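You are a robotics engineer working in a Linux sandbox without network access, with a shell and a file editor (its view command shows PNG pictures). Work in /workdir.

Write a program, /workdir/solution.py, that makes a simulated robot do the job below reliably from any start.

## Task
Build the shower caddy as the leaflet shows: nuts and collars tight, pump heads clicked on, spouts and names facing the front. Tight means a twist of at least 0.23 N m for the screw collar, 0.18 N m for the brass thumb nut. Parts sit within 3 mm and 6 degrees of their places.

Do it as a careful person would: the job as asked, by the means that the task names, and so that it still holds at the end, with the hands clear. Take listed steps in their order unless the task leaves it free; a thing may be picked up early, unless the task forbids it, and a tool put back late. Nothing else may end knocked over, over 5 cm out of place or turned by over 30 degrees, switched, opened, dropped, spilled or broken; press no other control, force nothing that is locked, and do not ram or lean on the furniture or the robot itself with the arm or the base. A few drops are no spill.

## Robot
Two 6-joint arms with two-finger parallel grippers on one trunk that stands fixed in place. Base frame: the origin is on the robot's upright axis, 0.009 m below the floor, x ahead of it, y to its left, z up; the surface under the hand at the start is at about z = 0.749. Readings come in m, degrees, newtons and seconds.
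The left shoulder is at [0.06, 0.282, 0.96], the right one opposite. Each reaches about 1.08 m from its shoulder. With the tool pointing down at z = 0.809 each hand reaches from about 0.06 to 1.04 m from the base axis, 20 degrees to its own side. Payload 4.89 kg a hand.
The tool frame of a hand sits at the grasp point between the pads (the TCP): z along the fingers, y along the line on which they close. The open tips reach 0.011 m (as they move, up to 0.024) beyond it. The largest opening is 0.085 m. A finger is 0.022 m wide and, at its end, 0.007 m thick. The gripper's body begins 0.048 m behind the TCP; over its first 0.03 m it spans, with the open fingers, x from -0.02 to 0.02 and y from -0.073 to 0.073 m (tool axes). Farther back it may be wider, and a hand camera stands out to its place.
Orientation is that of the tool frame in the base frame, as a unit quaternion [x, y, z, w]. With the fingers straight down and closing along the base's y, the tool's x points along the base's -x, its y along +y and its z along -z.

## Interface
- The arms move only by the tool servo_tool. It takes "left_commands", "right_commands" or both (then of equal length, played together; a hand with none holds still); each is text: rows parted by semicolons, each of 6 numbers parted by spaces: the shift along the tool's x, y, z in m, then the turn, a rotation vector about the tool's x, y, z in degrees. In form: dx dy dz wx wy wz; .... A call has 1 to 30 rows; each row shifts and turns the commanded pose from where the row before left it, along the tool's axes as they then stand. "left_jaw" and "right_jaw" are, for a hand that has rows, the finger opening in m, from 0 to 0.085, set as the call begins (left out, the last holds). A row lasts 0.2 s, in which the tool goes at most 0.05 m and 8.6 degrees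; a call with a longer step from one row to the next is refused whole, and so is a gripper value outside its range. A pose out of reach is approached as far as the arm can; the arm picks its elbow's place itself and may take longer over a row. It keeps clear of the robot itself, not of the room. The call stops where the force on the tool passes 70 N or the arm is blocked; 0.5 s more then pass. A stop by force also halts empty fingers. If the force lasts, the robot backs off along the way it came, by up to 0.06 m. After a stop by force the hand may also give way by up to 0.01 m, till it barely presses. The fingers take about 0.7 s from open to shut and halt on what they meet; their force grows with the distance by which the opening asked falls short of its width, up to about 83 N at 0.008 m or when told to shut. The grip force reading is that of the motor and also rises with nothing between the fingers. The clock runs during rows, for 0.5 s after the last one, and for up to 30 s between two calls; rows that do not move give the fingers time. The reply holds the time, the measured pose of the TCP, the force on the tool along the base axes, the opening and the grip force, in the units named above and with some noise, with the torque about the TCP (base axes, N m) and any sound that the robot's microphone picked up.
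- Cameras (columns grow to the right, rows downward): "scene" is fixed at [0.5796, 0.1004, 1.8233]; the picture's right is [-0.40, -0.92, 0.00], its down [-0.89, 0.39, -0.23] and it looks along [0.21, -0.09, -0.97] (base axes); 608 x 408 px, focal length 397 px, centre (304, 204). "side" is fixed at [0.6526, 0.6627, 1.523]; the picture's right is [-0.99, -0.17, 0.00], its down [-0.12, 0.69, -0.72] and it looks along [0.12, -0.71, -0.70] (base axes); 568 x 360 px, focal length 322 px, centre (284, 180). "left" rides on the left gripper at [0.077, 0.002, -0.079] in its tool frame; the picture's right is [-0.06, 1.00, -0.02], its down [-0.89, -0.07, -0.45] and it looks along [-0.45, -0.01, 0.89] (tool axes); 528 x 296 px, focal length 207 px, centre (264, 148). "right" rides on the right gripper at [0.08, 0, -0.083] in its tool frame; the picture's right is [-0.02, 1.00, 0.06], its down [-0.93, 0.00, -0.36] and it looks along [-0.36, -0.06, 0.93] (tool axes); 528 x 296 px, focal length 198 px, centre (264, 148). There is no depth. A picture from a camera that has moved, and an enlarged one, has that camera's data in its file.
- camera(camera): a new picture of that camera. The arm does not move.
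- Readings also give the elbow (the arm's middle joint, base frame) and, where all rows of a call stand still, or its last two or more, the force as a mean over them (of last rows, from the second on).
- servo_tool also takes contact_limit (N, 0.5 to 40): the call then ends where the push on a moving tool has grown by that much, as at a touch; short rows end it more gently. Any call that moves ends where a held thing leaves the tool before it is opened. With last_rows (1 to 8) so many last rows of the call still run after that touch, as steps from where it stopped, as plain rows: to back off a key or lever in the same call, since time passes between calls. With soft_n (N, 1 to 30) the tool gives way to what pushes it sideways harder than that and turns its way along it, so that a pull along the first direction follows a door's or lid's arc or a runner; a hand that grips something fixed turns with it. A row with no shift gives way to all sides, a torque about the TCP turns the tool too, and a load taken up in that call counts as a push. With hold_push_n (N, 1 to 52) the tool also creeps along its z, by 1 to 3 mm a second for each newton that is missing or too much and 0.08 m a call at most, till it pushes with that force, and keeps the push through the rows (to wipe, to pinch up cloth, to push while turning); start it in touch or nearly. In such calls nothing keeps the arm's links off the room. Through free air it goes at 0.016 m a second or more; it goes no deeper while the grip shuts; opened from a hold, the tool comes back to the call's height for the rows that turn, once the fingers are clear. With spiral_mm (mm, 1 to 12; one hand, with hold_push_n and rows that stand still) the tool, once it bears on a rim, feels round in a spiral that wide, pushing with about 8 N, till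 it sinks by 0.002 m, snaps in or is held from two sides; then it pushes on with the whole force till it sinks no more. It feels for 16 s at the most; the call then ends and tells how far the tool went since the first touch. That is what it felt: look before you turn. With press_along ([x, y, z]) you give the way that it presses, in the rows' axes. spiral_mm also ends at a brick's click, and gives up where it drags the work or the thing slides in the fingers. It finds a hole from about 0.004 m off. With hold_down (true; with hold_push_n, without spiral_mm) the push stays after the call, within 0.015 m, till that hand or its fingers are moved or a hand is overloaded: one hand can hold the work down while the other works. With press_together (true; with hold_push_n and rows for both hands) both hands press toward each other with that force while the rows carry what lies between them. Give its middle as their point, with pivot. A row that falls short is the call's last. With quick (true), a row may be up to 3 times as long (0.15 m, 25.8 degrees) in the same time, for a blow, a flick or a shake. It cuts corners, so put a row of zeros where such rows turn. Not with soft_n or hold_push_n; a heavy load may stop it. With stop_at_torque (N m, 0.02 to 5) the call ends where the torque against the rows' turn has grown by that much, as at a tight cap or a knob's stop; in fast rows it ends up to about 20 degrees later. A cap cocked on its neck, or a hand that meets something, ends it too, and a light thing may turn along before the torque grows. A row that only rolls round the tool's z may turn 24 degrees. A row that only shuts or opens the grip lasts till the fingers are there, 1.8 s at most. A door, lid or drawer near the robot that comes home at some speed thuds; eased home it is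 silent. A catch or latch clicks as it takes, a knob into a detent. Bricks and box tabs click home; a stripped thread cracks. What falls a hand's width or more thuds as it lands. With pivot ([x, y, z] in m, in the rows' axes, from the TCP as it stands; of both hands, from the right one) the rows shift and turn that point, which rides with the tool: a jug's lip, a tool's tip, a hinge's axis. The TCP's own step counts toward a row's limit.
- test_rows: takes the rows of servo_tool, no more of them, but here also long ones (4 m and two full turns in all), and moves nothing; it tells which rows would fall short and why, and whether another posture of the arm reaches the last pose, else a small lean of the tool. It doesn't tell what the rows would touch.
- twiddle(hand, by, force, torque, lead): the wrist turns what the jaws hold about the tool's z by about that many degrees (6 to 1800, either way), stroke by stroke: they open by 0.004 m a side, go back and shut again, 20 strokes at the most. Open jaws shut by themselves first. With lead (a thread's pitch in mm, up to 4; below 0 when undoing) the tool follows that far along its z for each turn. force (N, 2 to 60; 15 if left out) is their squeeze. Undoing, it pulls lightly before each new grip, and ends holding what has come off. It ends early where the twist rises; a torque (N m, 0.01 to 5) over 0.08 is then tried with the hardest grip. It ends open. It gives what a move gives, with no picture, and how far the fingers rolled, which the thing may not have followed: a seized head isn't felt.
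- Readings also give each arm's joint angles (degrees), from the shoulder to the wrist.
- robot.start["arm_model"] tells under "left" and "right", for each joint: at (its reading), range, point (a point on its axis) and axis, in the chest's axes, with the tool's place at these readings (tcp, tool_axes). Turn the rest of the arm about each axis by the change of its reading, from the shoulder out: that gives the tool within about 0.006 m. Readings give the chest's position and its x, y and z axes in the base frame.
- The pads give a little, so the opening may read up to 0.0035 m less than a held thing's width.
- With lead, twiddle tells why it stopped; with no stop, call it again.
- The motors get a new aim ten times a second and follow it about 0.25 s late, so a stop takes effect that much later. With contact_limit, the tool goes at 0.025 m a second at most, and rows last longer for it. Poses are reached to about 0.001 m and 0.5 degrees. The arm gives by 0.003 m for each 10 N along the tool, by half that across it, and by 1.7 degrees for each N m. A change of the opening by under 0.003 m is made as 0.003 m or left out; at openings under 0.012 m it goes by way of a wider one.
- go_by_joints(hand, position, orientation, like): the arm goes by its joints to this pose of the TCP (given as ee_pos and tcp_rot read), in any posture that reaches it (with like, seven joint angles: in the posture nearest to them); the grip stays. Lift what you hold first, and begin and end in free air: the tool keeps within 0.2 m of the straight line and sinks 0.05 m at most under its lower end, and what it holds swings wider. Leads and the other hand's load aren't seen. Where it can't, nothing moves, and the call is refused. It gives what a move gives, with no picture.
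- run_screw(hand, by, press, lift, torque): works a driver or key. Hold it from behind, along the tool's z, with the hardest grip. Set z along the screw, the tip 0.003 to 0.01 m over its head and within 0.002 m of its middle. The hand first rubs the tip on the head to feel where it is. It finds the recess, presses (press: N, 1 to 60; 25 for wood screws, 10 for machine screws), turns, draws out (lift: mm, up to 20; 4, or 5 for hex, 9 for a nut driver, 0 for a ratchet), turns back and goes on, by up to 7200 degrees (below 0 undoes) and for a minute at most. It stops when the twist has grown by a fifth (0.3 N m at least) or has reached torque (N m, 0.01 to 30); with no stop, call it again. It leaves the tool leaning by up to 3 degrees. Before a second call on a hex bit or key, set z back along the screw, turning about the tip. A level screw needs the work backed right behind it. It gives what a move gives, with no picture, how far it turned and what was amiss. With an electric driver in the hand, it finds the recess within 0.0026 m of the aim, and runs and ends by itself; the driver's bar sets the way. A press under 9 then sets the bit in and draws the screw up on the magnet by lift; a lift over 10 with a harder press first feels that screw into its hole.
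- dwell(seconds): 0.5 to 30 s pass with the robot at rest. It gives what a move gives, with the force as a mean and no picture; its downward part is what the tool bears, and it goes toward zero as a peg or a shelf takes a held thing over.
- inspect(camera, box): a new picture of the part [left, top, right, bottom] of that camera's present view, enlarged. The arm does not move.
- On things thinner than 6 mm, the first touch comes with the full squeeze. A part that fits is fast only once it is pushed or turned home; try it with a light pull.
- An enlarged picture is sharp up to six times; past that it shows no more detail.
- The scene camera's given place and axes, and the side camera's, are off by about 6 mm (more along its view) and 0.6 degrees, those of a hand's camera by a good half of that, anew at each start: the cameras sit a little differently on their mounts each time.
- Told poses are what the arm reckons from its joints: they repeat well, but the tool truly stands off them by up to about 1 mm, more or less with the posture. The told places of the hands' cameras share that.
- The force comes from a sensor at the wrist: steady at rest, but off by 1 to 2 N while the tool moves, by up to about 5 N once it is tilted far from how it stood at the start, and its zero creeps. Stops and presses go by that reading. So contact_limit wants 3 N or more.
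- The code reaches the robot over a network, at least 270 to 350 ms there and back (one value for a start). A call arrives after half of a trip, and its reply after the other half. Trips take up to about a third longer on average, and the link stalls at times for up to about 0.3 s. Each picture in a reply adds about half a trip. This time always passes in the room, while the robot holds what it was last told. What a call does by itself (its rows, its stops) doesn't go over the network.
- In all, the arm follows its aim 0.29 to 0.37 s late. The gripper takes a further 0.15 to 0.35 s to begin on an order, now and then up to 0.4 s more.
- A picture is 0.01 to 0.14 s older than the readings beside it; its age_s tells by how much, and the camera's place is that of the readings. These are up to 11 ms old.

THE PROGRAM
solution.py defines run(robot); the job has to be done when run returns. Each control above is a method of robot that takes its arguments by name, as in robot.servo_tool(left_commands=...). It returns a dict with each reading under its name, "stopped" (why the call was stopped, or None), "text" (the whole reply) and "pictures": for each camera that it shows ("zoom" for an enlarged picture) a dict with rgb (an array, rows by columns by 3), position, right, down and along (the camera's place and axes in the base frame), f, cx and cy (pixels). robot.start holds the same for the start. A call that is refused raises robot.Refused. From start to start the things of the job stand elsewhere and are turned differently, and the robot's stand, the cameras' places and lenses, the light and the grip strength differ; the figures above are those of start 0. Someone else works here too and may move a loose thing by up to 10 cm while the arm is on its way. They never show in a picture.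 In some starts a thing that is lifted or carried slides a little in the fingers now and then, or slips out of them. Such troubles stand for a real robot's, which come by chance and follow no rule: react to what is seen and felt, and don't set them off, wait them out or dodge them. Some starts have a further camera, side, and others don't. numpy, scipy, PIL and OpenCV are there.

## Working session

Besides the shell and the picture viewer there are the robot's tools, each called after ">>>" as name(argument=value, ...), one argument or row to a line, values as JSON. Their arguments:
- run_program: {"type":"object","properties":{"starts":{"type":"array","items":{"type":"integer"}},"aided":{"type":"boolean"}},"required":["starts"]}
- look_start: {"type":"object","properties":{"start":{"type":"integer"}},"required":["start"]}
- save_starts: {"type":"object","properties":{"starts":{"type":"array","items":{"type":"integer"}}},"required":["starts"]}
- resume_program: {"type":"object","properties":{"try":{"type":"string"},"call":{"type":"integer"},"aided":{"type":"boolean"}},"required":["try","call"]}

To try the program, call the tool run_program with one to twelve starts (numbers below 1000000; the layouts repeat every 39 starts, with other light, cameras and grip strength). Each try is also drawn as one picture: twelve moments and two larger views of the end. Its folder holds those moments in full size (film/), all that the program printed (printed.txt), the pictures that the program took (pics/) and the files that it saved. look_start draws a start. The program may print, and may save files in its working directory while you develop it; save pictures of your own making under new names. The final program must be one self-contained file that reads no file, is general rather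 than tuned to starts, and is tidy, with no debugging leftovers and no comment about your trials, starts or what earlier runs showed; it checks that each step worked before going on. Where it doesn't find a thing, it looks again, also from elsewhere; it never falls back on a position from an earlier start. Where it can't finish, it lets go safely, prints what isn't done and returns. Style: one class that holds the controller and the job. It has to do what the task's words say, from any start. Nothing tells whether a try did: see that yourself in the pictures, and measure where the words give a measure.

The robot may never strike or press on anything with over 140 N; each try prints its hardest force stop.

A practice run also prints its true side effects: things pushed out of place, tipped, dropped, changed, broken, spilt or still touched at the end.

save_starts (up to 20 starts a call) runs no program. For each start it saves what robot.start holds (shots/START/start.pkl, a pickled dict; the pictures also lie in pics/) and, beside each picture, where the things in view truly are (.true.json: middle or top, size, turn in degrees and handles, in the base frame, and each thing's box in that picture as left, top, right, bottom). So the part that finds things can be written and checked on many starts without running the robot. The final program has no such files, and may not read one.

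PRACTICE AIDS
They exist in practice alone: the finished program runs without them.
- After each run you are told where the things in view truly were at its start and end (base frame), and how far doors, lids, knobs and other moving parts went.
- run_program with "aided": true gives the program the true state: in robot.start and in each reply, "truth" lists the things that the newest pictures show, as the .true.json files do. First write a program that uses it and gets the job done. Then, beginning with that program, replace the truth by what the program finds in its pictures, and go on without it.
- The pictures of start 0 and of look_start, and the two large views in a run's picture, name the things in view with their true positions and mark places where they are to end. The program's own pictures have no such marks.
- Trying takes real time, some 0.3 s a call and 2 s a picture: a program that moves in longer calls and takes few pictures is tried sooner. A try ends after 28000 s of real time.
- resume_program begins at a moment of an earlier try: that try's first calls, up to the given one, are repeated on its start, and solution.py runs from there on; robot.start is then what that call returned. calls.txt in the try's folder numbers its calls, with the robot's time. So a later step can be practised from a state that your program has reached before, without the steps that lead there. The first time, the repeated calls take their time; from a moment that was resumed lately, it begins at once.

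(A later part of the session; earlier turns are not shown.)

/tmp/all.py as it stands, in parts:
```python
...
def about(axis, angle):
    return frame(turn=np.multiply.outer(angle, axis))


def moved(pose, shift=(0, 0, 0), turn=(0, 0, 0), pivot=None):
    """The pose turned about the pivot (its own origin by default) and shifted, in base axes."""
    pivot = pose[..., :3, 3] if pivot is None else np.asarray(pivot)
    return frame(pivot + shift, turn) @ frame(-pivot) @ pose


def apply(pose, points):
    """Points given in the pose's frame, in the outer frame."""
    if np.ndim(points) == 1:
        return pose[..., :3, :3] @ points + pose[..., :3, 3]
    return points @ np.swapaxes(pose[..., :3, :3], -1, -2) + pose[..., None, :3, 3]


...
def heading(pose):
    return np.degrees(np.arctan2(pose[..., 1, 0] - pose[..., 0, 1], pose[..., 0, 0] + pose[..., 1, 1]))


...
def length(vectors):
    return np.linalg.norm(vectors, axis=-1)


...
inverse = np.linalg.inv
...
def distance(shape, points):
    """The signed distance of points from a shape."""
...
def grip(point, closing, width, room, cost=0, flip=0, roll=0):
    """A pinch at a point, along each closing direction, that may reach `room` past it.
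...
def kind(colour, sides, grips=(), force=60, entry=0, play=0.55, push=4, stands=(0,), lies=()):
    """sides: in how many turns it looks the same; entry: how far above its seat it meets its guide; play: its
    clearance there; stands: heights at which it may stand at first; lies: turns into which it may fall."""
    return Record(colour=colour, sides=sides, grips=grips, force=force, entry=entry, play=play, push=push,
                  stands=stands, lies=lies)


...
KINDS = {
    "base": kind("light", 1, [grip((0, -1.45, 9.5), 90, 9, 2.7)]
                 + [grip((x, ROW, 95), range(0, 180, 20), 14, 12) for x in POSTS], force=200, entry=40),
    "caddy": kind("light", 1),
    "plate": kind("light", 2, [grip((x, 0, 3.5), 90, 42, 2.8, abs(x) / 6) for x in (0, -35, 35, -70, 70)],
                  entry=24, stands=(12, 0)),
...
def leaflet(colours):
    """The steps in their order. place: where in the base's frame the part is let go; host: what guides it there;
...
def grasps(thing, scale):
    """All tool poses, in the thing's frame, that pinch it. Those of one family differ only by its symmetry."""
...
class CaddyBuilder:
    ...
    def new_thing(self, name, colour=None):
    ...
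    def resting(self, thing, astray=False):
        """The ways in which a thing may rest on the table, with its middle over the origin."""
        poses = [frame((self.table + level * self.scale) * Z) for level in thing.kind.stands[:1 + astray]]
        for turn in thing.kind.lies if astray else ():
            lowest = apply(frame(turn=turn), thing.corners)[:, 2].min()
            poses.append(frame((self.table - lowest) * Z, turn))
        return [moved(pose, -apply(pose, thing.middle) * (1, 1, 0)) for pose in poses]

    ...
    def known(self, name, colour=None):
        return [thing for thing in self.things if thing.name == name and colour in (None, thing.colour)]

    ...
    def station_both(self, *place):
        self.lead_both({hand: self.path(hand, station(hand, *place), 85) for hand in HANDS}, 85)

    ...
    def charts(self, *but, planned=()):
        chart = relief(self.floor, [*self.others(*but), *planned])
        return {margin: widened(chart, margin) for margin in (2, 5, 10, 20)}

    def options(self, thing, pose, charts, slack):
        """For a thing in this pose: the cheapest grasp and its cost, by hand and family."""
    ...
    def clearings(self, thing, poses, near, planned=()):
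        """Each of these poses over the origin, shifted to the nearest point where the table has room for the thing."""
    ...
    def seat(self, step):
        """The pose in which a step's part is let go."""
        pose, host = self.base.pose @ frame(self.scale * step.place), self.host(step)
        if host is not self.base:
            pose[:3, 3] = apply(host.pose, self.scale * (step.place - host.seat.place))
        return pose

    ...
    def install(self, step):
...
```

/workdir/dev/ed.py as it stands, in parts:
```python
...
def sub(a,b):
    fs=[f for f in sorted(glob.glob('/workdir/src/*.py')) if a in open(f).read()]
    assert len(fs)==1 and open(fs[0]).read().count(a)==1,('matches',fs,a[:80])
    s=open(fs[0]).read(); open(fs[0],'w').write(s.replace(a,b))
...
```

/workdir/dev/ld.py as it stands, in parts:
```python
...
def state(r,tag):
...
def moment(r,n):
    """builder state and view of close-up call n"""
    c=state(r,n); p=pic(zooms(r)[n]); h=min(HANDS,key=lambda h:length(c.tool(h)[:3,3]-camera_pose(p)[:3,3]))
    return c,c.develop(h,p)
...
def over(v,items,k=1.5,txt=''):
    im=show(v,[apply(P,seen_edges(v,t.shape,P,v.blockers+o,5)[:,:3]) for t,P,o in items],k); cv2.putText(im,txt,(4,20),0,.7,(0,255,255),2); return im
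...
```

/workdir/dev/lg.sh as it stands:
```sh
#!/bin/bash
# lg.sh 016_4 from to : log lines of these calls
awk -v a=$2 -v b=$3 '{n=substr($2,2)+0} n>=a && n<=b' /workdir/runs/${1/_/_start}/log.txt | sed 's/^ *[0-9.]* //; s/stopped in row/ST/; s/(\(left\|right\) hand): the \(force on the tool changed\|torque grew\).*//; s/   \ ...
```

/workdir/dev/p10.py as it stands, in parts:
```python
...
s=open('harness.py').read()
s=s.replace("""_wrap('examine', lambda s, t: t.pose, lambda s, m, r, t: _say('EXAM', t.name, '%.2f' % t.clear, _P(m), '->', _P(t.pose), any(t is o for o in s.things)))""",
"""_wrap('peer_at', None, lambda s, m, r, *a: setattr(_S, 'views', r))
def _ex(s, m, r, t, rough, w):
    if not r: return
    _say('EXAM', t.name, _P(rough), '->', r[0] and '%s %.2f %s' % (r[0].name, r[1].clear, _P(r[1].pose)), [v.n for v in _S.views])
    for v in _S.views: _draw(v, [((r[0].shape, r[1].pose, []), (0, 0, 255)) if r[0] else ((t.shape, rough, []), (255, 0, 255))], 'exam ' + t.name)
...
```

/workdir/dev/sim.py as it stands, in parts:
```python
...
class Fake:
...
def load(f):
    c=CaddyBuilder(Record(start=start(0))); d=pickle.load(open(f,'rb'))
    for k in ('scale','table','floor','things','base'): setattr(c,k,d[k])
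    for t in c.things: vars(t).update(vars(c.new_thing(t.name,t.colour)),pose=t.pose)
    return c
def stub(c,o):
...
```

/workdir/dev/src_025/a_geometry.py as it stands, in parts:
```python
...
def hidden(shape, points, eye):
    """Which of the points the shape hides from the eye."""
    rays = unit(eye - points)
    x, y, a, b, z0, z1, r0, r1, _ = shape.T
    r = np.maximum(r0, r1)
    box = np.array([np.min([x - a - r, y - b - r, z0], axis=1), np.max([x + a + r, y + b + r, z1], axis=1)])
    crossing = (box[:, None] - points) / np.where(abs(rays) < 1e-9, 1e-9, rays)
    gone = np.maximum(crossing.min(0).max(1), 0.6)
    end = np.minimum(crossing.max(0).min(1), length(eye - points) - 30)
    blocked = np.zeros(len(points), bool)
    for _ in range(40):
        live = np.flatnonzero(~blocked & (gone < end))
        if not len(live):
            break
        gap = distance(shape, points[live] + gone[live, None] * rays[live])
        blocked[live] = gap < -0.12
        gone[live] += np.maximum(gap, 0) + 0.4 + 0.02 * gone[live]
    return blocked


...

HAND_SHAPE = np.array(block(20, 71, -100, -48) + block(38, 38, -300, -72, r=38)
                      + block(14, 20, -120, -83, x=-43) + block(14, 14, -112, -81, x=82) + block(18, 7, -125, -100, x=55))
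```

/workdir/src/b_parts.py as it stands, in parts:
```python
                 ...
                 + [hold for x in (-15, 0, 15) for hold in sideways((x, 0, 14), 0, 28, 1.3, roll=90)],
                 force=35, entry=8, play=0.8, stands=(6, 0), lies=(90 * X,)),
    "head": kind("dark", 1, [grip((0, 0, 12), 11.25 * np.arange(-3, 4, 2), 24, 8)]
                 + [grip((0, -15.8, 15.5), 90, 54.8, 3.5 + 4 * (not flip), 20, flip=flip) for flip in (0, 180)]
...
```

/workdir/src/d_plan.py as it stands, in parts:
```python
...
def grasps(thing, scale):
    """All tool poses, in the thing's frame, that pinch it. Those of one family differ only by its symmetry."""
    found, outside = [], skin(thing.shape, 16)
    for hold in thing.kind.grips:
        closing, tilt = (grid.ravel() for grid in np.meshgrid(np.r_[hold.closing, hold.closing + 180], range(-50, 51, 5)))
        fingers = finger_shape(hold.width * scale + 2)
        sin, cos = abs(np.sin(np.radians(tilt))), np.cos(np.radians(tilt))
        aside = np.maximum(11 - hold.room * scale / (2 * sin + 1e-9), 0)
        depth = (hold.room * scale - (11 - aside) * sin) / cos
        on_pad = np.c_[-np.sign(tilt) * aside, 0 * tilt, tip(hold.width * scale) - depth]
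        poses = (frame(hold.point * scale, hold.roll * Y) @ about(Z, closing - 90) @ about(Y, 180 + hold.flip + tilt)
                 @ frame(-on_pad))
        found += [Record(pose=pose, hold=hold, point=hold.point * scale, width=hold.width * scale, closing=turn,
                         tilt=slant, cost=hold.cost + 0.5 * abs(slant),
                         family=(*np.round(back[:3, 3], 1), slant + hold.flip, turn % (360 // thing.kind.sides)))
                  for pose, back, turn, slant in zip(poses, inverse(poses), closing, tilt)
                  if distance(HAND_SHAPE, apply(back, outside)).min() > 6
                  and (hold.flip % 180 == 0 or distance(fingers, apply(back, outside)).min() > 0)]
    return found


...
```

```bash
cd /workdir/dev && cp -r ../src src_028 && cat ed.py && cat > p18.py <<'EOF'
from ed import *
sub("grip((0, 0, 12), 11.25 * np.arange(-3, 4, 2), 24, 8)]", "grip((0, 0, 12), (-11.25, 11.25), 24, 8)]")
sub("length(eye - points) - 30)", "length(eye - points) - 5)")
sub("""        found += [Record(pose=pose, hold=hold, point=hold.point * scale, width=hold.width * scale, closing=turn,
                         tilt=slant, cost=hold.cost + 0.5 * abs(slant),
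                         family=(*np.round(back[:3, 3], 1), slant + hold.flip, turn % (360 // thing.kind.sides)))
                  for pose, back, turn, slant in zip(poses, inverse(poses), closing, tilt)
""", """        blinding = np.maximum(80 - distance(abs(thing.shape), apply(poses, CAMERA)), 0)
        costs = hold.cost + 0.5 * abs(tilt) + 2 * blinding
        found += [Record(pose=pose, hold=hold, point=hold.point * scale, width=hold.width * scale, closing=turn,
                         tilt=slant, cost=cost,
                         family=(*np.round(back[:3, 3], 1), slant + hold.flip, turn % (360 // thing.kind.sides)))
                  for pose, back, turn, slant, cost in zip(poses, inverse(poses), closing, tilt, costs)
""")
sub("HAND_SHAPE = np.array(", "CAMERA = np.array([80, 0, -80])\nHAND_SHAPE = np.array(")
EOF
python3 p18.py && python3 - <<'EOF'
from sim import *
c=load('looks/c24.pkl')
for n in KINDS:
    if not KINDS[n].grips: continue
    t=c.new_thing(n,'green'); g=grasps(t,c.scale)
    b=[(round(x.cost-x.hold.cost-.5*abs(x.tilt)),x.tilt,int(x.hold.point[0]),x.closing) for x in g if x.cost-x.hold.cost-.5*abs(x.tilt)>0]
    print(n,len(g),len(b),[q for q in b if q[3]==b[0][3]][:22] if b else '')
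EOF
ls looks | tr '\n' ' '
```

```text
import glob
def sub(a,b):
    fs=[f for f in sorted(glob.glob('/workdir/src/*.py')) if a in open(f).read()]
    assert len(fs)==1 and open(fs[0]).read().count(a)==1,('matches',fs,a[:80])
    s=open(fs[0]).read(); open(fs[0],'w').write(s.replace(a,b))
def method(name,new):
    """replace a def (any indent) by new text; empty text deletes it"""
    import re
    hits=[]
    for f in sorted(glob.glob('/workdir/src/*.py')):
        s=open(f).read()
        for m in re.finditer(r'^( {0,4})def %s\(.*\n(?:\n*\1 .*\n)*'%name,s,re.M): hits.append((f,s,m))
    assert len(hits)==1,(name,len(hits))
    f,s,m=hits[0]; new=new.strip('\n')
    open(f,'w').write(s[:m.start()]+new+'\n'+s[m.end():] if new else s[:m.start()].rstrip('\n')+'\n'+s[m.end():])
base 786 89 [(78, np.int64(-35), 0, np.int64(90)), (58, np.int64(-30), 0, np.int64(90)), (39, np.int64(-25), 0, np.int64(90)), (21, np.int64(-20), 0, np.int64(90)), (17, np.int64(-15), 0, np.int64(90)), (1, np.int64(-10), 0, np.int64(90))]
plate 208 78 [(124, np.int64(-45), 0, np.int64(90)), (103, np.int64(-40), 0, np.int64(90)), (82, np.int64(-35), 0, np.int64(90)), (63, np.int64(-30), 0, np.int64(90)), (44, np.int64(-25), 0, np.int64(90)), (26, np.int64(-20), 0, np.int64(90)), (9, np.int64(-15), 0, np.int64(90)), (126, np.int64(-50), -35, np.int64(90)), (124, np.int64(-45), -35, np.int64(90)), (103, np.int64(-40), -35, np.int64(90)), (82, np.int64(-35), -35, np.int64(90)), (63, np.int64(-30), -35, np.int64(90)), (44, np.int64(-25), -35, np.int64(90)), (26, np.int64(-20), -35, np.int64(90)), (9, np.int64(-15), -35, np.int64(90)), (145, np.int64(-50), 35, np.int64(90)), (124, np.int64(-45), 35, np.int64(90)), (103, np.int64(-40), 35, np.int64(90)), (82, np.int64(-35), 35, np.int64(90)), (63, np.int64(-30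), 35, np.int64(90)), (44, np.int64(-25), 35, np.int64(90)), (26, np.int64(-20), 35, np.int64(90))]
tray 166 84 [(119, np.int64(-50), 0, np.int64(90)), (121, np.int64(-45), 0, np.int64(90)), (101, np.int64(-40), 0, np.int64(90)), (81, np.int64(-35), 0, np.int64(90)), (61, np.int64(-30), 0, np.int64(90)), (42, np.int64(-25), 0, np.int64(90)), (24, np.int64(-20), 0, np.int64(90)), (7, np.int64(-15), 0, np.int64(90)), (37, np.int64(-50), -40, np.int64(90)), (39, np.int64(-45), -40, np.int64(90)), (43, np.int64(-40), -40, np.int64(90)), (49, np.int64(-35), -40, np.int64(90)), (56, np.int64(-30), -40, np.int64(90)), (42, np.int64(-25), -40, np.int64(90)), (24, np.int64(-20), -40, np.int64(90)), (7, np.int64(-15), -40, np.int64(90)), (0, np.int64(-10), -40, np.int64(90)), (0, np.int64(-5), -40, np.int64(90)), (0, np.int64(5), -40, np.int64(90)), (0, np.int64(10), -40, np.int64(90)), (0, np.int64(15), -40, np.int64(90)), (122, np.int64(-45), 40, np.int64(90))]
bottle 672 108 [(2, np.int64(-5), 0, np.int64(0)), (27, np.int64(-50), 0, np.int64(0)), (27, np.int64(-45), 0, np.int64(0)), (28, np.int64(-40), 0, np.int64(0)), (31, np.int64(-35), 0, np.int64(0)), (35, np.int64(-30), 0, np.int64(0)), (42, np.int64(-25), 0, np.int64(0)), (53, np.int64(-20), 0, np.int64(0)), (45, np.int64(-15), 0, np.int64(0)), (29, np.int64(-10), 0, np.int64(0)), (33, np.int64(-5), 0, np.int64(0)), (27, np.int64(0), 0, np.int64(0)), (12, np.int64(5), 0, np.int64(0)), (63, np.int64(-50), 0, np.int64(0)), (62, np.int64(-45), 0, np.int64(0)), (64, np.int64(-40), 0, np.int64(0)), (66, np.int64(-35), 0, np.int64(0)), (70, np.int64(-30), 0, np.int64(0)), (78, np.int64(-25), 0, np.int64(0)), (84, np.int64(-20), 0, np.int64(0)), (70, np.int64(-15), 0, np.int64(0)), (54, np.int64(-10), 0, np.int64(0))]
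pump 2248 304 [(7, np.int64(0), 0, np.int64(0)), (3, np.int64(5), 0, np.int64(0)), (127, np.int64(-50), 0, np.int64(0)), (125, np.int64(-45), 0, np.int64(0)), (104, np.int64(-40), 0, np.int64(0)), (89, np.int64(-35), 0, np.int64(0)), (75, np.int64(-30), 0, np.int64(0)), (61, np.int64(-25), 0, np.int64(0)), (43, np.int64(-20), 0, np.int64(0)), (26, np.int64(-15), 0, np.int64(0)), (10, np.int64(-10), 0, np.int64(0)), (3, np.int64(-30), 0, np.int64(0)), (11, np.int64(-25), 0, np.int64(0)), (21, np.int64(-20), 0, np.int64(0)), (7, np.int64(-15), 0, np.int64(0)), (28, np.int64(-50), 0, np.int64(0)), (29, np.int64(-45), 0, np.int64(0)), (32, np.int64(-40), 0, np.int64(0)), (37, np.int64(-35), 0, np.int64(0)), (43, np.int64(-30), 0, np.int64(0)), (48, np.int64(-25), 0, np.int64(0)), (30, np.int64(-20), 0, np.int64(0))]
name 714 26 [(7, np.int64(-15), 0, np.int64(90)), (5, np.int64(-10), 0, np.int64(90)), (1, np.int64(-40), 15, np.int64(90)), (6, np.int64(-35), 15, np.int64(90)), (12, np.int64(-30), 15, np.int64(90)), (18, np.int64(-25), 15, np.int64(90)), (26, np.int64(-20), 15, np.int64(90)), (20, np.int64(-15), 15, np.int64(90)), (5, np.int64(-10), 15, np.int64(90))]
head 252 22 [(2, np.int64(-50), 0, np.float64(-11.25)), (3, np.int64(-45), 0, np.float64(-11.25)), (5, np.int64(-40), 0, np.float64(-11.25)), (9, np.int64(-35), 0, np.float64(-11.25)), (15, np.int64(-30), 0, np.float64(-11.25)), (21, np.int64(-25), 0, np.float64(-11.25)), (29, np.int64(-20), 0, np.float64(-11.25)), (22, np.int64(-15), 0, np.float64(-11.25)), (7, np.int64(-10), 0, np.float64(-11.25))]
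collar 1764 90 [(1, np.int64(-10), 0, np.int64(0)), (1, np.int64(-10), 0, np.int64(0)), (2, np.int64(0), 0, np.int64(0)), (0, np.int64(-5), 0, np.int64(0)), (2, np.int64(0), 0, np.int64(0))]
nut 1764 0 
c1.pkl c10.pkl c11.pkl c12.pkl c13.pkl c14.pkl c15.pkl c16.pkl c17.pkl c18.pkl c19.pkl c2.pkl c21.pkl c23.pkl c24.pkl c25.pkl c29.pkl c3.pkl c30.pkl c33.pkl c36.pkl c4.pkl c47.pkl c48.pkl c49.pkl c5.pkl c6.pkl c69.pkl c7.pkl c8.pkl c9.pkl 
```

```bash
cd /workdir/dev && python3 - <<'EOF'
from ed import *
sub("np.maximum(80 - distance(abs(thing.shape)", "np.maximum(75 - distance(abs(thing.shape)")
EOF
time python3 sim.py looks/c{24,14,25,23,33,21,19,1}.pkl 2>&1 | cut -c1-700
```

```text
24 t574 cpu18 (903,-27,-79) (903,-27,-79) tra:r0(14) bot:l-20(11) bot:l-35(20) bot:l-45(29) pla:l45(34) nut:l-10(6) ~l-20/160 nut:r-20(10) ~r-25/130 pum:r-35(18) pum:r-30(15) pum:r-25(14) col:l-20(14) ~l-25/130 col:l-30(19) ~r-30/110 col:r-20(16) ~r-25/120 hea:l-25(13) hea:l-35(24) hea:r-25(13) nam:r0(10) nam:l-15(9) nam:r-10(32) nam:r-5(5) nam:r-20(21)
14 t573 cpu18 (904,24,-105) (904,24,-105) tra:l0(14) bot:l-20(11) bot:l-25(13) bot:l-25(15) pla:r40(30) nut:l-20(10) ~l-35/130 nut:r-10(5) ~r0/300 pum:l-40(22) pum:r-35(18) pum:r-20(12) col:l-25(17) ~l-25/110 col:l-25(17) ~l-25/100 col:r-20(14) ~r-30/140 hea:l-25(13) hea:l-25(13) hea:l25(36) nam:r0(30) nam:r-25(20) nam:r-20(19) nam:r0(13) nam:r-20(19)
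25 t615 cpu22 (957,161,-92) tra:r0(1) HAUL[-20, -45]^42(692,140,-83) (692,140,-83) tra:r0(1) bot:l0(0) bot:l0(1) bot:l-10(6) pla:r0(15) nut:l0(1) ~l0/300 nut:r0(0) ~l0/300 pum:r-15(8) pum:r-10(5) pum:r-5(3) col:l0(4) ~l0/300 col:l0(4) ~l0/300 col:r0(4) ~l0/300 hea:l0(3) hea:l0(0) hea:l10(5) nam:r0(30) nam:r-20(10) nam:r-25(22) nam:r0(2) nam:r-25(24)
23 t521 cpu13 (967,-117,-82) HAUL[-30, -30]^0(924,-120,-89) (924,-120,-89) tra:r0(9) bot:l-45(23) bot:l-50(33) bot:r-45(36) pla:r45(39) nut:l-30(15) ~l-40/110 nut:r-15(8) ~r-15/140 pum:r-35(18) pum:r-25(15) pum:r-20(12) col:r-35(22) ~r-30/100 col:r-20(16) ~r-25/110 col:r-15(14) ~r-20/130 hea:r-40(21) hea:r-35(31) hea:r-20(10) nam:r30(35) nam:r-15(17) nam:r-15(17)
33 t539 cpu19 (952,-9,-97) col:l0(0) HAUL[-30, -20]^43(716,180,-90) (716,180,-90) tra:l0(3) bot:l-35(24) bot:l0(0) bot:l-10(5) pla:l0(3) nut:l-15(10) ~l0/300 nut:r0(0) ~r0/300 pum:r-30(16) pum:r-15(11) pum:r-10(6) col:l0(4) ~l0/300 col:l0(4) ~l0/300 col:l5(7) ~l0/300 hea:l0(0) hea:l0(1) hea:l-10(5) nam:r50(66) nam:r-15(8) nam:r-20(20) nam:r-20(19)
21 t754 cpu66 (1006,101,92) col:l0(0) hea:l10(26) HAUL[-20, -35]^0(940,260,92) bas:l0(23) tra:r0(1) hea:l0(0) HAUL[-5, -40]^42(700,180,-90) (700,180,-90) tra:r0(1) bot:l0(0) bot:l0(0) bot:l-10(6) pla:l0(3) nut:l15(8) ~l0/300 nut:r0(0) ~l0/300 pum:r-25(14) pum:r-15(9) pum:r-20(11) col:l0(6) ~l0/300 col:l0(4) ~l0/300 col:r0(6) ~l0/300 hea:l0(0) hea:l5(3) hea:l0(0) nam:r-20(15) nam:r0(6) nam:l-20(32) nam:r0(3) nam:l-20(19)
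19 t536 cpu16 (873,24,-89) (873,24,-89) tra:l-5(5) bot:l-10(7) bot:l-20(10) bot:l-30(15) pla:l40(26) nut:l-10(5) ~l0/300 nut:r-10(6) ~r-15/150 pum:r-40(20) pum:r-30(16) pum:r-25(13) col:l-15(12) ~l-20/150 col:l-20(14) ~l-25/130 col:r-20(14) ~r-30/140 hea:l-15(11) hea:l-20(12) hea:r-20(10) nam:r5(10) nam:l-15(8) nam:r-15(17) nam:r-15(17)
1 t532 cpu17 (853,-27,-79) (853,-27,-79) tra:r0(3) bot:l-10(5) bot:l-20(11) bot:l-40(21) pla:l25(19) nut:l0(1) ~l0/300 nut:r-10(5) ~r0/300 pum:r-25(13) pum:r-20(11) pum:r-15(8) col:l-10(9) ~l0/300 col:l-20(14) ~r-20/150 col:r-25(19) ~r-10/160 hea:l-10(6) hea:l-20(13) hea:r-10(7) nam:r0(7) nam:r-15(8) nam:r-20(35) nam:r-20(19)
real	1m47.129s
user	3m6.987s
sys	0m3.014s
```

```bash
cd /workdir/dev; ./lg.sh 028_25 690 760 200; ls ../runs/028_start25/ov/*.pkl | tail -12
```

```text
#690 l 3 [728.2 80.1 934.8] F [-0.4 -0.1 -0.7] T 0.02 -0.04 -0.02 gap 30.8 0 e58 s12
#692 l 4 [732.3 139.1 935. ] F [-0.6 -0.5 -0.5] T 0.09 -0.09 -0.03 gap 30.8 0 e63 s8
#693 fit head dark 0.72 [727.1 79.7 877.7] h-82.9 t0.0 moved [0.1 0.3 0.1] [0. 0. -0.7] [691, 693]
#693 == STEP name green [-70. -58.1 6. ] real 1799 cpu 89
#694 l 21 [418.4 599.2 1098.8] F [-0.2 -0.3 -0.2] T 0.04 -0.02 0.0 gap 30.8 0 e110 s-46
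#695 r 26 right=0.085 [804.4 -221.4 819.5] F [0.3 0.5 2.3] T -0.06 0.1 0.03 gap 85.2 0 e80 s-0
#697 r 4 [797.3 -161.3 819.5] F [0.3 0.3 2.1] T -0.05 0.09 0.01 gap 85.2 0 e78 s4
#698 fit name green 0.41 [799.4 -166.9 737.4] h95.7 t0.0 moved [1.2 -5.8 0.6] [0. -0. 0.3] [698, 696]
#698 NAME green [-0. -0. 180.]
#698 HOVER name green [799.4 -166.9 737.4] h-84.3 t0.0 right tilt -20 closing 180 180 at [0. 0. 20.5] cost 14
#699 r 11 right=0.0625 [801.7 -226.4 816.2] F [0.1 0.7 2.3] T -0.09 0.15 0.0 gap 62.4 0 e90 s-2
#701 r 4 [795.7 -167. 815.6] F [0.2 0.5 2.2] T -0.09 0.13 0.01 gap 62.4 0 e87 s3
#702 fit name green 0.79 [799.5 -167.1 736.9] h-84.1 t0.0 moved [0. -0.2 -0.4] [0. 0. 0.2] [702, 700]
#703 r 4 [796.3 -167.1 795.7] F [0.5 0.8 2.2] T -0.12 0.18 0.0 gap 62.4 0 e87 s4
#704 r 5 conta=6 [795.8 -167.9 775.6] F [0.2 0.9 2.3] T -0.14 0.15 0.0 gap 62.4 0 e88 s3
#704 feel False [-0. -0.4 -0.2]
#705 r 1 right=0.0419 [795.3 -167.4 775.4] F [-0.1 0.8 2.7] T -0.13 0.11 0.0 gap 48.4 27 e88 s3
#706 r 19 [666.1 -11.3 799.6] F [0. 1.1 2.7] T -0.15 0.14 -0.01 gap 41.6 0 e95 s18 ST 9 (right hand): the held thing left the tool; the commanded pose is now the measured one
#706 !!! insert RuntimeError('the name has slipped out of the fingers')
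#707 r 1 right=0.0506 [666.1 -11.2 799.4] F [0.7 1. 1.9] T -0.14 0.19 -0.02 gap 50.8 0 e95 s18
#708 r 3 [665.8 -11.4 829.4] F [0.4 0.4 1.9] T -0.06 0.16 0.01 gap 50.8 0 e95 s18
#709 l 17 left_=0.085 right=0.085 [658.8 169.1 1079.4] F [-0.7 0.3 -0.3] T -0.03 -0.09 0.0 gap 85.2 0 e67 s10
#718 l 12 left_=0.085 right=0.085 [780.6 480.8 1049.7] F [-0.4 -0.6 -0.2] T 0.11 -0.07 -0.01 gap 85.2 0 e60 s-64
#727 l 11 left_=0.085 right=0.085 [519.3 519.9 1099.7] F [0.1 -0.4 0.2] T 0.07 0.0 -0.01 gap 85.2 0 e101 s-44
#736 l 7 left_=0.085 right=0.085 [420. 600. 1100.2] F [-0.4 -0.3 0. ] T 0.06 -0.06 -0.01 gap 85.2 0 e109 s-46
#740 FOLLOW [-0.9 1.1 0. ] [0. -0. 0.1]
#741 r 26 right=0.085 [747.1 -135.5 827.2] F [0.3 0.7 2.6] T -0.09 0.1 0.01 gap 85.2 0 e85 s13
#743 r 4 [745.9 -74.8 827. ] F [0.4 0.5 2. ] T -0.09 0.11 0.02 gap 85.2 0 e80 s17
#744 EXAM name [759. -72.1 732.6] h-75.5 t89.0 -> name 0.91 [758.9 -73.1 734.8] h-75.7 t89.3 [744, 742]
#744 LOOK s=0.9321 z=731.1 missing []
#744 == STEP name green [-70. -58.1 6. ] real 1864 cpu 99
#745 r 12 right=0.085 [760.3 -134.3 804.2] F [0.7 0.6 2.5] T -0.11 0.14 0.01 gap 85.2 0 e84 s-2
#747 r 4 [746.1 -76.1 804.7] F [0.8 0. 2.1] T -0.02 0.15 0.03 gap 85.2 0 e82 s2
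#748 fit name green 0.90 [759.9 -72.7 733.3] h-75.6 t88.6 moved [1. 0.4 -1.4] [-0.2 0.6 0. ] [748, 746]
#748 NAME green [-44.3 174.5 -0.5]
#748 !!! stopover RuntimeError('no hand can bring the name to its seat')
#749 r 1 right=0.085 [746.1 -76.1 804.7] F [0.9 0. 2.1] T -0.02 0.17 0.03 gap 85.2 0 e82 s2
#750 r 3 [746.2 -76.4 834.3] F [0.8 0.8 1.6] T -0.13 0.12 0.0 gap 85.2 0 e80 s2
#751 l 16 left_=0.085 right=0.085 [661.7 172.1 1082. ] F [-0.9 0.2 -0.3] T -0.02 -0.12 -0.01 gap 85.2 0 e67 s10
#760 l 12 left_=0.085 right=0.085 [781.2 478.8 1051.7] F [-0.1 0. -0.2] T 0.01 -0.02 -0.01 gap 85.2 0 e60 s-64
../runs/028_start25/ov/end.pkl
../runs/028_start25/ov/first.pkl
../runs/028_start25/ov/look0182.pkl
../runs/028_start25/ov/look0488.pkl
../runs/028_start25/ov/look0744.pkl
../runs/028_start25/ov/look0782.pkl
../runs/028_start25/ov/look0814.pkl
../runs/028_start25/ov/pre0146.pkl
../runs/028_start25/ov/pre0452.pkl
../runs/028_start25/ov/pre0708.pkl
../runs/028_start25/ov/pre0750.pkl
../runs/028_start25/ov/pre0782.pkl
```

```bash
cd /workdir/dev && ./lg.sh 028_25 760 860 200 | grep -v '^#[0-9]* [lr] '; cat > t9.py <<'EOF'
from sim import *
c=state('028_25','pre0750'); t=c.known('name','green')[0]
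print(t.pose, c.table, [(o.name,o.pose[:3,3].round()) for o in c.things if not o.seat])
picks=c.picks(t); print(len(picks), t.slack)
for k,(co,g) in picks.items(): print(k[0],round(co),g.hold.point,g.hold.width,g.hold.flip,g.hold.roll,g.tilt,g.closing)
step=[s for s in leaflet(c.COLOURS) if s.name=='name'][0]
places=c.options(t,c.seat(step),c.charts(t),c.RELEASE); print(len(places))
cc,v=moment('028_25',748); cc,v2=moment('028_25',746)
cv2.imwrite('/workdir/view/a.png',np.hstack([over(v,[(t,t.pose,[])]),over(v2,[(t,t.pose,[])])]))
EOF
python3 t9.py | cut -c1-400 | head -70
```

```text
#782 FOLLOW [-0.1 0.1 0. ] [-0. 0. 0.]
#782 LOOK s=0.9321 z=731.1 missing []
#782 == STEP name green [-70. -58.1 6. ] real 1901 cpu 104
#782 !!! stopover RuntimeError('no hand can bring the name to its seat')
#814 FOLLOW [0. 0.2 0. ] [0. 0. -0.1]
#814 LOOK s=0.9321 z=731.1 missing []
#814 == STEP name green [-70. -58.1 6. ] real 1933 cpu 108
#814 !!! stopover RuntimeError('no hand can bring the name to its seat')
#815 END real 1939 cpu 110
[[  0.25  -0.02   0.97 734.6 ]
 [ -0.97  -0.01   0.25 -79.1 ]
 [  0.    -1.    -0.02 733.89]
 [  0.     0.     0.     1.  ]] 731.1302508952019 [('base', array([693., 139., 732.])), ('rack', array([ 912., -212.,  731.])), ('name', array([ 806., -243.,  737.])), ('name', array([ 814., -320.,  737.])), ('name', array([735., -79., 734.]))]
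219 14
left 26 [0. 0. 5.] 52 90 0 -20 0
left 20 [0. 0. 5.] 52 90 0 -15 0
left 16 [0. 0. 5.] 52 90 0 -10 0
left 16 [0. 0. 5.] 52 90 0 -5 0
left 16 [0. 0. 5.] 52 90 0 0 0
left 15 [0. 0. 5.] 52 90 0 5 0
left 15 [0. 0. 5.] 52 90 0 10 0
left 15 [0. 0. 5.] 52 90 0 15 0
left 5 [0. 0. 5.] 52 90 0 20 0
left 15 [0. 0. 5.] 52 90 0 25 0
left 5 [0. 0. 5.] 52 90 0 30 0
left 5 [0. 0. 5.] 52 90 0 35 0
left 5 [0. 0. 5.] 52 90 0 40 0
left 6 [0. 0. 5.] 52 90 0 45 0
left 6 [0. 0. 5.] 52 90 0 50 0
left 1 [0. 0. 5.] 52 -90 0 -50 180
left 1 [0. 0. 5.] 52 -90 0 -45 180
left 1 [0. 0. 5.] 52 -90 0 -40 180
left 1 [0. 0. 5.] 52 -90 0 -35 180
left 1 [0. 0. 5.] 52 -90 0 -30 180
left 11 [0. 0. 5.] 52 -90 0 -25 180
left 1 [0. 0. 5.] 52 -90 0 -20 180
left 11 [0. 0. 5.] 52 -90 0 -15 180
left 11 [0. 0. 5.] 52 -90 0 -10 180
left 11 [0. 0. 5.] 52 -90 0 -5 180
left 11 [0. 0. 5.] 52 -90 0 0 180
left 11 [0. 0. 5.] 52 -90 0 5 180
left 11 [0. 0. 5.] 52 -90 0 10 180
left 15 [0. 0. 5.] 52 -90 0 15 180
left 20 [0. 0. 5.] 52 -90 0 20 180
left 28 [ 0.  0. 14.] 52 90 0 -20 0
left 22 [ 0.  0. 14.] 52 90 0 -15 0
left 16 [ 0.  0. 14.] 52 90 0 -10 0
left 16 [ 0.  0. 14.] 52 90 0 -5 0
left 16 [ 0.  0. 14.] 52 90 0 0 0
left 15 [ 0.  0. 14.] 52 90 0 5 0
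left 15 [ 0.  0. 14.] 52 90 0 10 0
left 15 [ 0.  0. 14.] 52 90 0 15 0
left 15 [ 0.  0. 14.] 52 90 0 20 0
left 15 [ 0.  0. 14.] 52 90 0 25 0
left 15 [ 0.  0. 14.] 52 90 0 30 0
left 5 [ 0.  0. 14.] 52 90 0 35 0
left 5 [ 0.  0. 14.] 52 90 0 40 0
left 6 [ 0.  0. 14.] 52 90 0 45 0
left 6 [ 0.  0. 14.] 52 90 0 50 0
left 1 [ 0.  0. 14.] 52 -90 0 -50 180
left 1 [ 0.  0. 14.] 52 -90 0 -45 180
left 1 [ 0.  0. 14.] 52 -90 0 -40 180
left 1 [ 0.  0. 14.] 52 -90 0 -35 180
left 11 [ 0.  0. 14.] 52 -90 0 -30 180
left 11 [ 0.  0. 14.] 52 -90 0 -25 180
left 11 [ 0.  0. 14.] 52 -90 0 -20 180
left 11 [ 0.  0. 14.] 52 -90 0 -15 180
left 11 [ 0.  0. 14.] 52 -90 0 -10 180
left 11 [ 0.  0. 14.] 52 -90 0 -5 180
left 11 [ 0.  0. 14.] 52 -90 0 0 180
left 11 [ 0.  0. 14.] 52 -90 0 5 180
left 11 [ 0.  0. 14.] 52 -90 0 10 180
left 17 [ 0.  0. 14.] 52 -90 0 15 180
left 22 [ 0.  0. 14.] 52 -90 0 20 180
left 24 [ 0.  0. 23.] 52 90 0 -15 0
left 18 [ 0.  0. 23.] 52 90 0 -10 0
left 16 [ 0.  0. 23.] 52 90 0 -5 0
left 16 [ 0.  0. 23.] 52 90 0 0 0
left 16 [ 0.  0. 23.] 52 90 0 5 0
```

View /workdir/view/a.png

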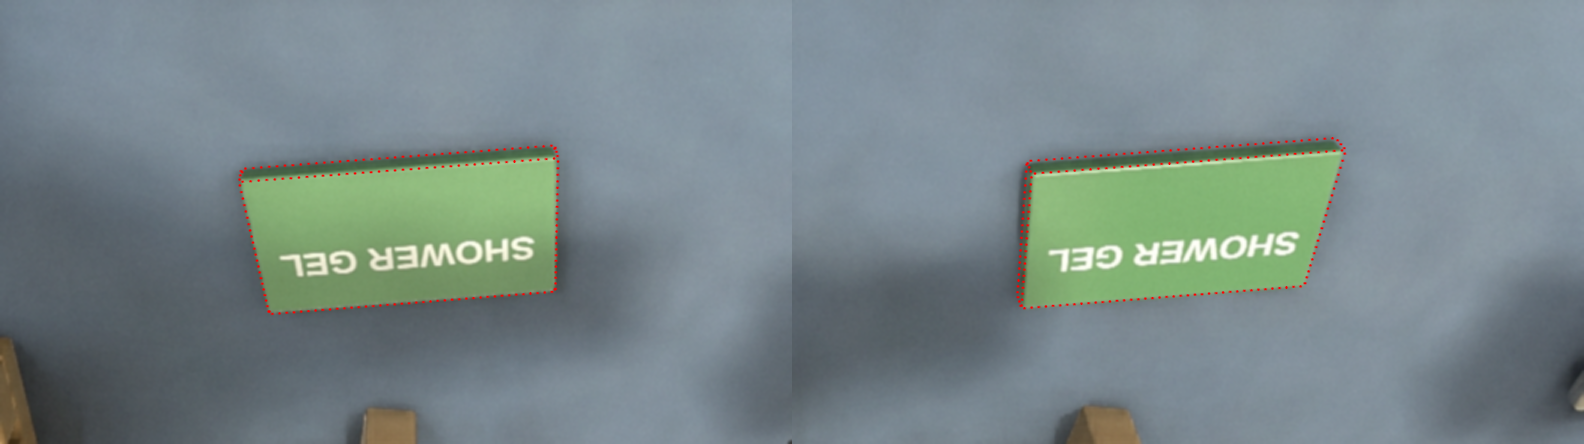

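```bash
cd /workdir/dev && cat > t9.py <<'EOF'
from sim import *
c=state('028_25','pre0750'); t=c.known('name','green')[0]
picks=c.picks(t)
step=[s for s in leaflet(c.COLOURS) if s.name=='name'][0]
places=c.options(t,c.seat(step),c.charts(t),c.RELEASE); print(len(picks),len(places))
import collections
def summ(o):
    d=collections.defaultdict(list)
    for k,(co,g) in o.items(): d[k[0][0],tuple(g.hold.point.astype(int).tolist()),g.hold.width,g.hold.roll,int(g.closing)].append(int(g.tilt+g.hold.flip))
    for k,v in d.items(): print('  ',k,min(v),max(v),len(v))
print('picks'); summ({k:v for k,v in picks.items() if v[1].hold.width==52}); print('places'); summ({k:v for k,v in places.items() if v[1].hold.width==52})
for rest in c.resting(t,True):
    print(rest[:3,2],rest[2,3]-c.table)
    for p in c.clearings(t,about(Z,np.array([-90,90]))@rest,(700,0)):
        print(p[:3,3],heading(p)); summ({k:v for k,v in c.options(t,p,c.charts(t),14).items() if v[1].hold.width==52 and k[0]=='right'})
EOF
python3 t9.py | cut -c1-200
```

```text
219 74
picks
   ('l', (0, 0, 5), 52, 0, 0) 70 140 15
   ('l', (0, 0, 5), 52, 0, 180) -140 -70 15
   ('l', (0, 0, 14), 52, 0, 0) 70 140 15
   ('l', (0, 0, 14), 52, 0, 180) -140 -70 15
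   ('l', (0, 0, 23), 52, 0, 0) 75 140 14
   ('l', (0, 0, 23), 52, 0, 180) -140 -75 14
   ('r', (0, 0, 5), 52, 0, 180) -140 -60 17
   ('r', (0, 0, 14), 52, 0, 180) -140 -60 17
   ('r', (0, 0, 23), 52, 0, 180) -140 -65 16
places
   ('l', (0, 0, 22), 52, 0, 180) -50 -15 8
   ('l', (0, 0, 22), 52, 0, 0) 35 50 4
   ('l', (0, 0, 25), 52, 0, 180) -50 -15 8
   ('l', (0, 0, 25), 52, 0, 0) 30 50 5
   ('l', (0, 0, 14), 52, 0, 0) 40 50 3
   ('l', (0, 0, 14), 52, 0, 180) -50 -40 3
   ('l', (0, 0, 23), 52, 0, 0) 40 50 3
   ('l', (0, 0, 23), 52, 0, 180) -50 -40 3
   ('r', (0, 0, 22), 52, 0, 180) -50 -15 8
   ('r', (0, 0, 22), 52, 0, 0) 35 50 4
   ('r', (0, 0, 25), 52, 0, 180) -50 -15 8
   ('r', (0, 0, 25), 52, 0, 0) 30 50 5
   ('r', (0, 0, 14), 52, 0, 0) 40 50 3
   ('r', (0, 0, 14), 52, 0, 180) -50 -40 3
   ('r', (0, 0, 23), 52, 0, 0) 40 50 3
   ('r', (0, 0, 23), 52, 0, 180) -50 -40 3
[0. 0. 1.] 5.5924042789932855
[696.   -96.   736.72] -89.99999999999999
   ('r', (0, 0, 22), 52, 0, 180) -50 45 20
   ('r', (0, 0, 22), 52, 0, 0) -40 50 19
   ('r', (0, 0, 25), 52, 0, 180) -50 45 20
   ('r', (0, 0, 25), 52, 0, 0) -40 50 19
   ('r', (0, 0, 5), 52, 0, 0) 40 50 3
   ('r', (0, 0, 5), 52, 0, 180) -50 40 4
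   ('r', (0, 0, 14), 52, 0, 0) 40 50 3
   ('r', (0, 0, 14), 52, 0, 180) -50 40 4
   ('r', (0, 0, 23), 52, 0, 0) 40 50 3
   ('r', (0, 0, 23), 52, 0, 180) -50 40 4
[696.   -96.   736.72] 89.99999999999999
   ('r', (0, 0, 22), 52, 0, 0) -50 45 20
   ('r', (0, 0, 22), 52, 0, 180) -40 50 19
   ('r', (0, 0, 25), 52, 0, 0) -50 45 20
   ('r', (0, 0, 25), 52, 0, 180) -40 50 19
   ('r', (0, 0, 5), 52, 0, 0) -50 40 4
   ('r', (0, 0, 5), 52, 0, 180) 40 50 3
   ('r', (0, 0, 14), 52, 0, 0) -50 40 4
   ('r', (0, 0, 14), 52, 0, 180) 40 50 3
   ('r', (0, 0, 23), 52, 0, 0) -50 40 4
   ('r', (0, 0, 23), 52, 0, 180) 40 50 3
[0. 0. 1.] 0.0
[696.   -96.   731.13] -89.99999999999999
   ('r', (0, 0, 22), 52, 0, 180) -50 45 20
   ('r', (0, 0, 22), 52, 0, 0) -40 50 19
   ('r', (0, 0, 25), 52, 0, 180) -50 45 20
   ('r', (0, 0, 25), 52, 0, 0) -40 50 19
   ('r', (0, 0, 14), 52, 0, 0) 40 50 3
   ('r', (0, 0, 14), 52, 0, 180) -50 40 4
   ('r', (0, 0, 23), 52, 0, 0) 40 50 3
   ('r', (0, 0, 23), 52, 0, 180) -50 40 4
[696.   -96.   731.13] 89.99999999999999
   ('r', (0, 0, 22), 52, 0, 0) -50 45 20
   ('r', (0, 0, 22), 52, 0, 180) -40 50 19
   ('r', (0, 0, 25), 52, 0, 0) -50 45 20
   ('r', (0, 0, 25), 52, 0, 180) -40 50 19
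   ('r', (0, 0, 14), 52, 0, 0) -50 40 4
   ('r', (0, 0, 14), 52, 0, 180) 40 50 3
   ('r', (0, 0, 23), 52, 0, 0) -50 40 4
   ('r', (0, 0, 23), 52, 0, 180) 40 50 3
[ 0. -1.  0.] 1.8641347596644664
[721.05 -96.   732.99] -89.99999999999999
   ('r', (0, 0, 5), 52, 0, 180) 40 130 19
   ('r', (0, 0, 5), 52, 0, 0) -125 -40 18
   ('r', (0, 0, 14), 52, 0, 180) 40 130 19
   ('r', (0, 0, 14), 52, 0, 0) -130 -40 19
   ('r', (0, 0, 23), 52, 0, 180) 40 135 20
   ('r', (0, 0, 23), 52, 0, 0) -130 -40 19
[694.95 -96.   732.99] 89.99999999999999
   ('r', (0, 0, 5), 52, 0, 180) 50 140 19
   ('r', (0, 0, 5), 52, 0, 0) -140 -45 20
   ('r', (0, 0, 14), 52, 0, 180) 50 140 19
   ('r', (0, 0, 14), 52, 0, 0) -140 -50 19
   ('r', (0, 0, 23), 52, 0, 180) 55 140 18
   ('r', (0, 0, 23), 52, 0, 0) -140 -50 19
```

```bash
cd /workdir/dev && python3 - <<'EOF'
from ed import *
sub("force=35, entry=8, play=0.8, stands=(6, 0), lies=(90 * X,)),", "force=35, entry=8, play=0.8, stands=(6, 0), lies=(90 * X, -90 * X)),")
EOF
cat lie.py; cat > t9.py <<'EOF'
from sim import *
def go(k):
    c=state('028_25','pre0750'); t=c.known('name','green')[0]; t.checked=True
    t.pose=moved(t.pose,turn=(k%6)*60*Z,pivot=apply(t.pose,t.middle))
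    if k>5: t.pose=t.pose@about(Z,180)
    R=c.robot=Fake(c); o=R.out; c.station_both(*c.PARK); stub(c,o)
    step=[s for s in leaflet(c.COLOURS) if s.name=='name'][0]; t0=time.process_time()
    pd=c.put_down; c.put_down=lambda p:(pd(p),o.append('@(%.0f,%.0f h%.0f z%.1f)'%(*p[:2,3],heading(p),p[2,2])))
    try: c.install(step)
    except RuntimeError as e: o.append('!!'+str(e))
    return k,round(time.process_time()-t0),' '.join(o)
for r in mp.Pool(2).imap(go,range(12)): print(r)
EOF
python3 t9.py | cut -c1-200
```

```text
# dry run: can each kind be brought to its seat from each way of lying?
from sim import *
import sim
def go(a):
    name,k=a; out=[]; t0=time.process_time()
    for hd in range(0,360,72):
        c=load('looks/c19.pkl'); R=c.robot=Fake(c); o=R.out; c.station_both(*c.PARK); stub(c,o)
        for s in c.steps:
            if s.name==name: break
            t=[t for t in c.known(s.name,s.colour) if not t.seat][0]; t.pose=c.seat(s); t.seat=s; c.fasten(t); s.done=True
        t=c.known(name,s.colour)[0]; t.astray=True; P=c.resting(t,True)[-len(t.kind.lies):][k]; t.pose=c.clearings(t,about(Z,[hd])@P,(830,330))[0]
        c.things=[x for x in c.things if x is t or x.name!=name]
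        try: c.install(s)
        except RuntimeError as e: o.append('!!'+str(e)[:30])
        out.append(' '.join(x[4:] if x[3]==':' else x for x in o if x[0]!='~'))
    return '%s %s cpu%.0f: '%(name,KINDS[name].lies[k],time.process_time()-t0)+' | '.join(out)
if __name__=='__main__':
    for r in mp.Pool(2).imap(go,[(n,k) for n in sys.argv[1:] for k in range(len(KINDS[n].lies))]): print(r,flush=True)
(0, 4, 'nam:r-5(47) @(709,-101 h-120 z0.0) nam:r40(64)')
(1, 4, 'nam:l0(44) @(709,-101 h-120 z0.0) nam:r40(64)')
(2, 4, 'nam:r0(42) @(727,-85 h150 z0.0) nam:l40(66)')
(3, 0, 'nam:l40(70)')
(4, 0, 'nam:r40(68)')
(5, 0, 'nam:r45(67)')
(6, 8, 'nam:r-5(47) @(709,-101 h60 z0.0) nam:r40(60) @(708,-96 h120 z1.0) nam:l-20(15)')
(7, 8, 'nam:l0(44) @(709,-101 h60 z0.0) nam:r40(60) @(708,-96 h120 z1.0) nam:l-20(15)')
(8, 8, 'nam:l0(41) @(721,-96 h-90 z0.0) nam:r-40(62) @(708,-96 h-120 z1.0) nam:l-20(10)')
(9, 4, 'nam:r-40(62) @(708,-96 h-120 z1.0) nam:l-20(10)')
(10, 5, 'nam:r-40(64) @(708,-96 h-120 z1.0) nam:l-20(10)')
(11, 4, 'nam:r40(61) @(708,-96 h120 z1.0) nam:l-20(15)')
```

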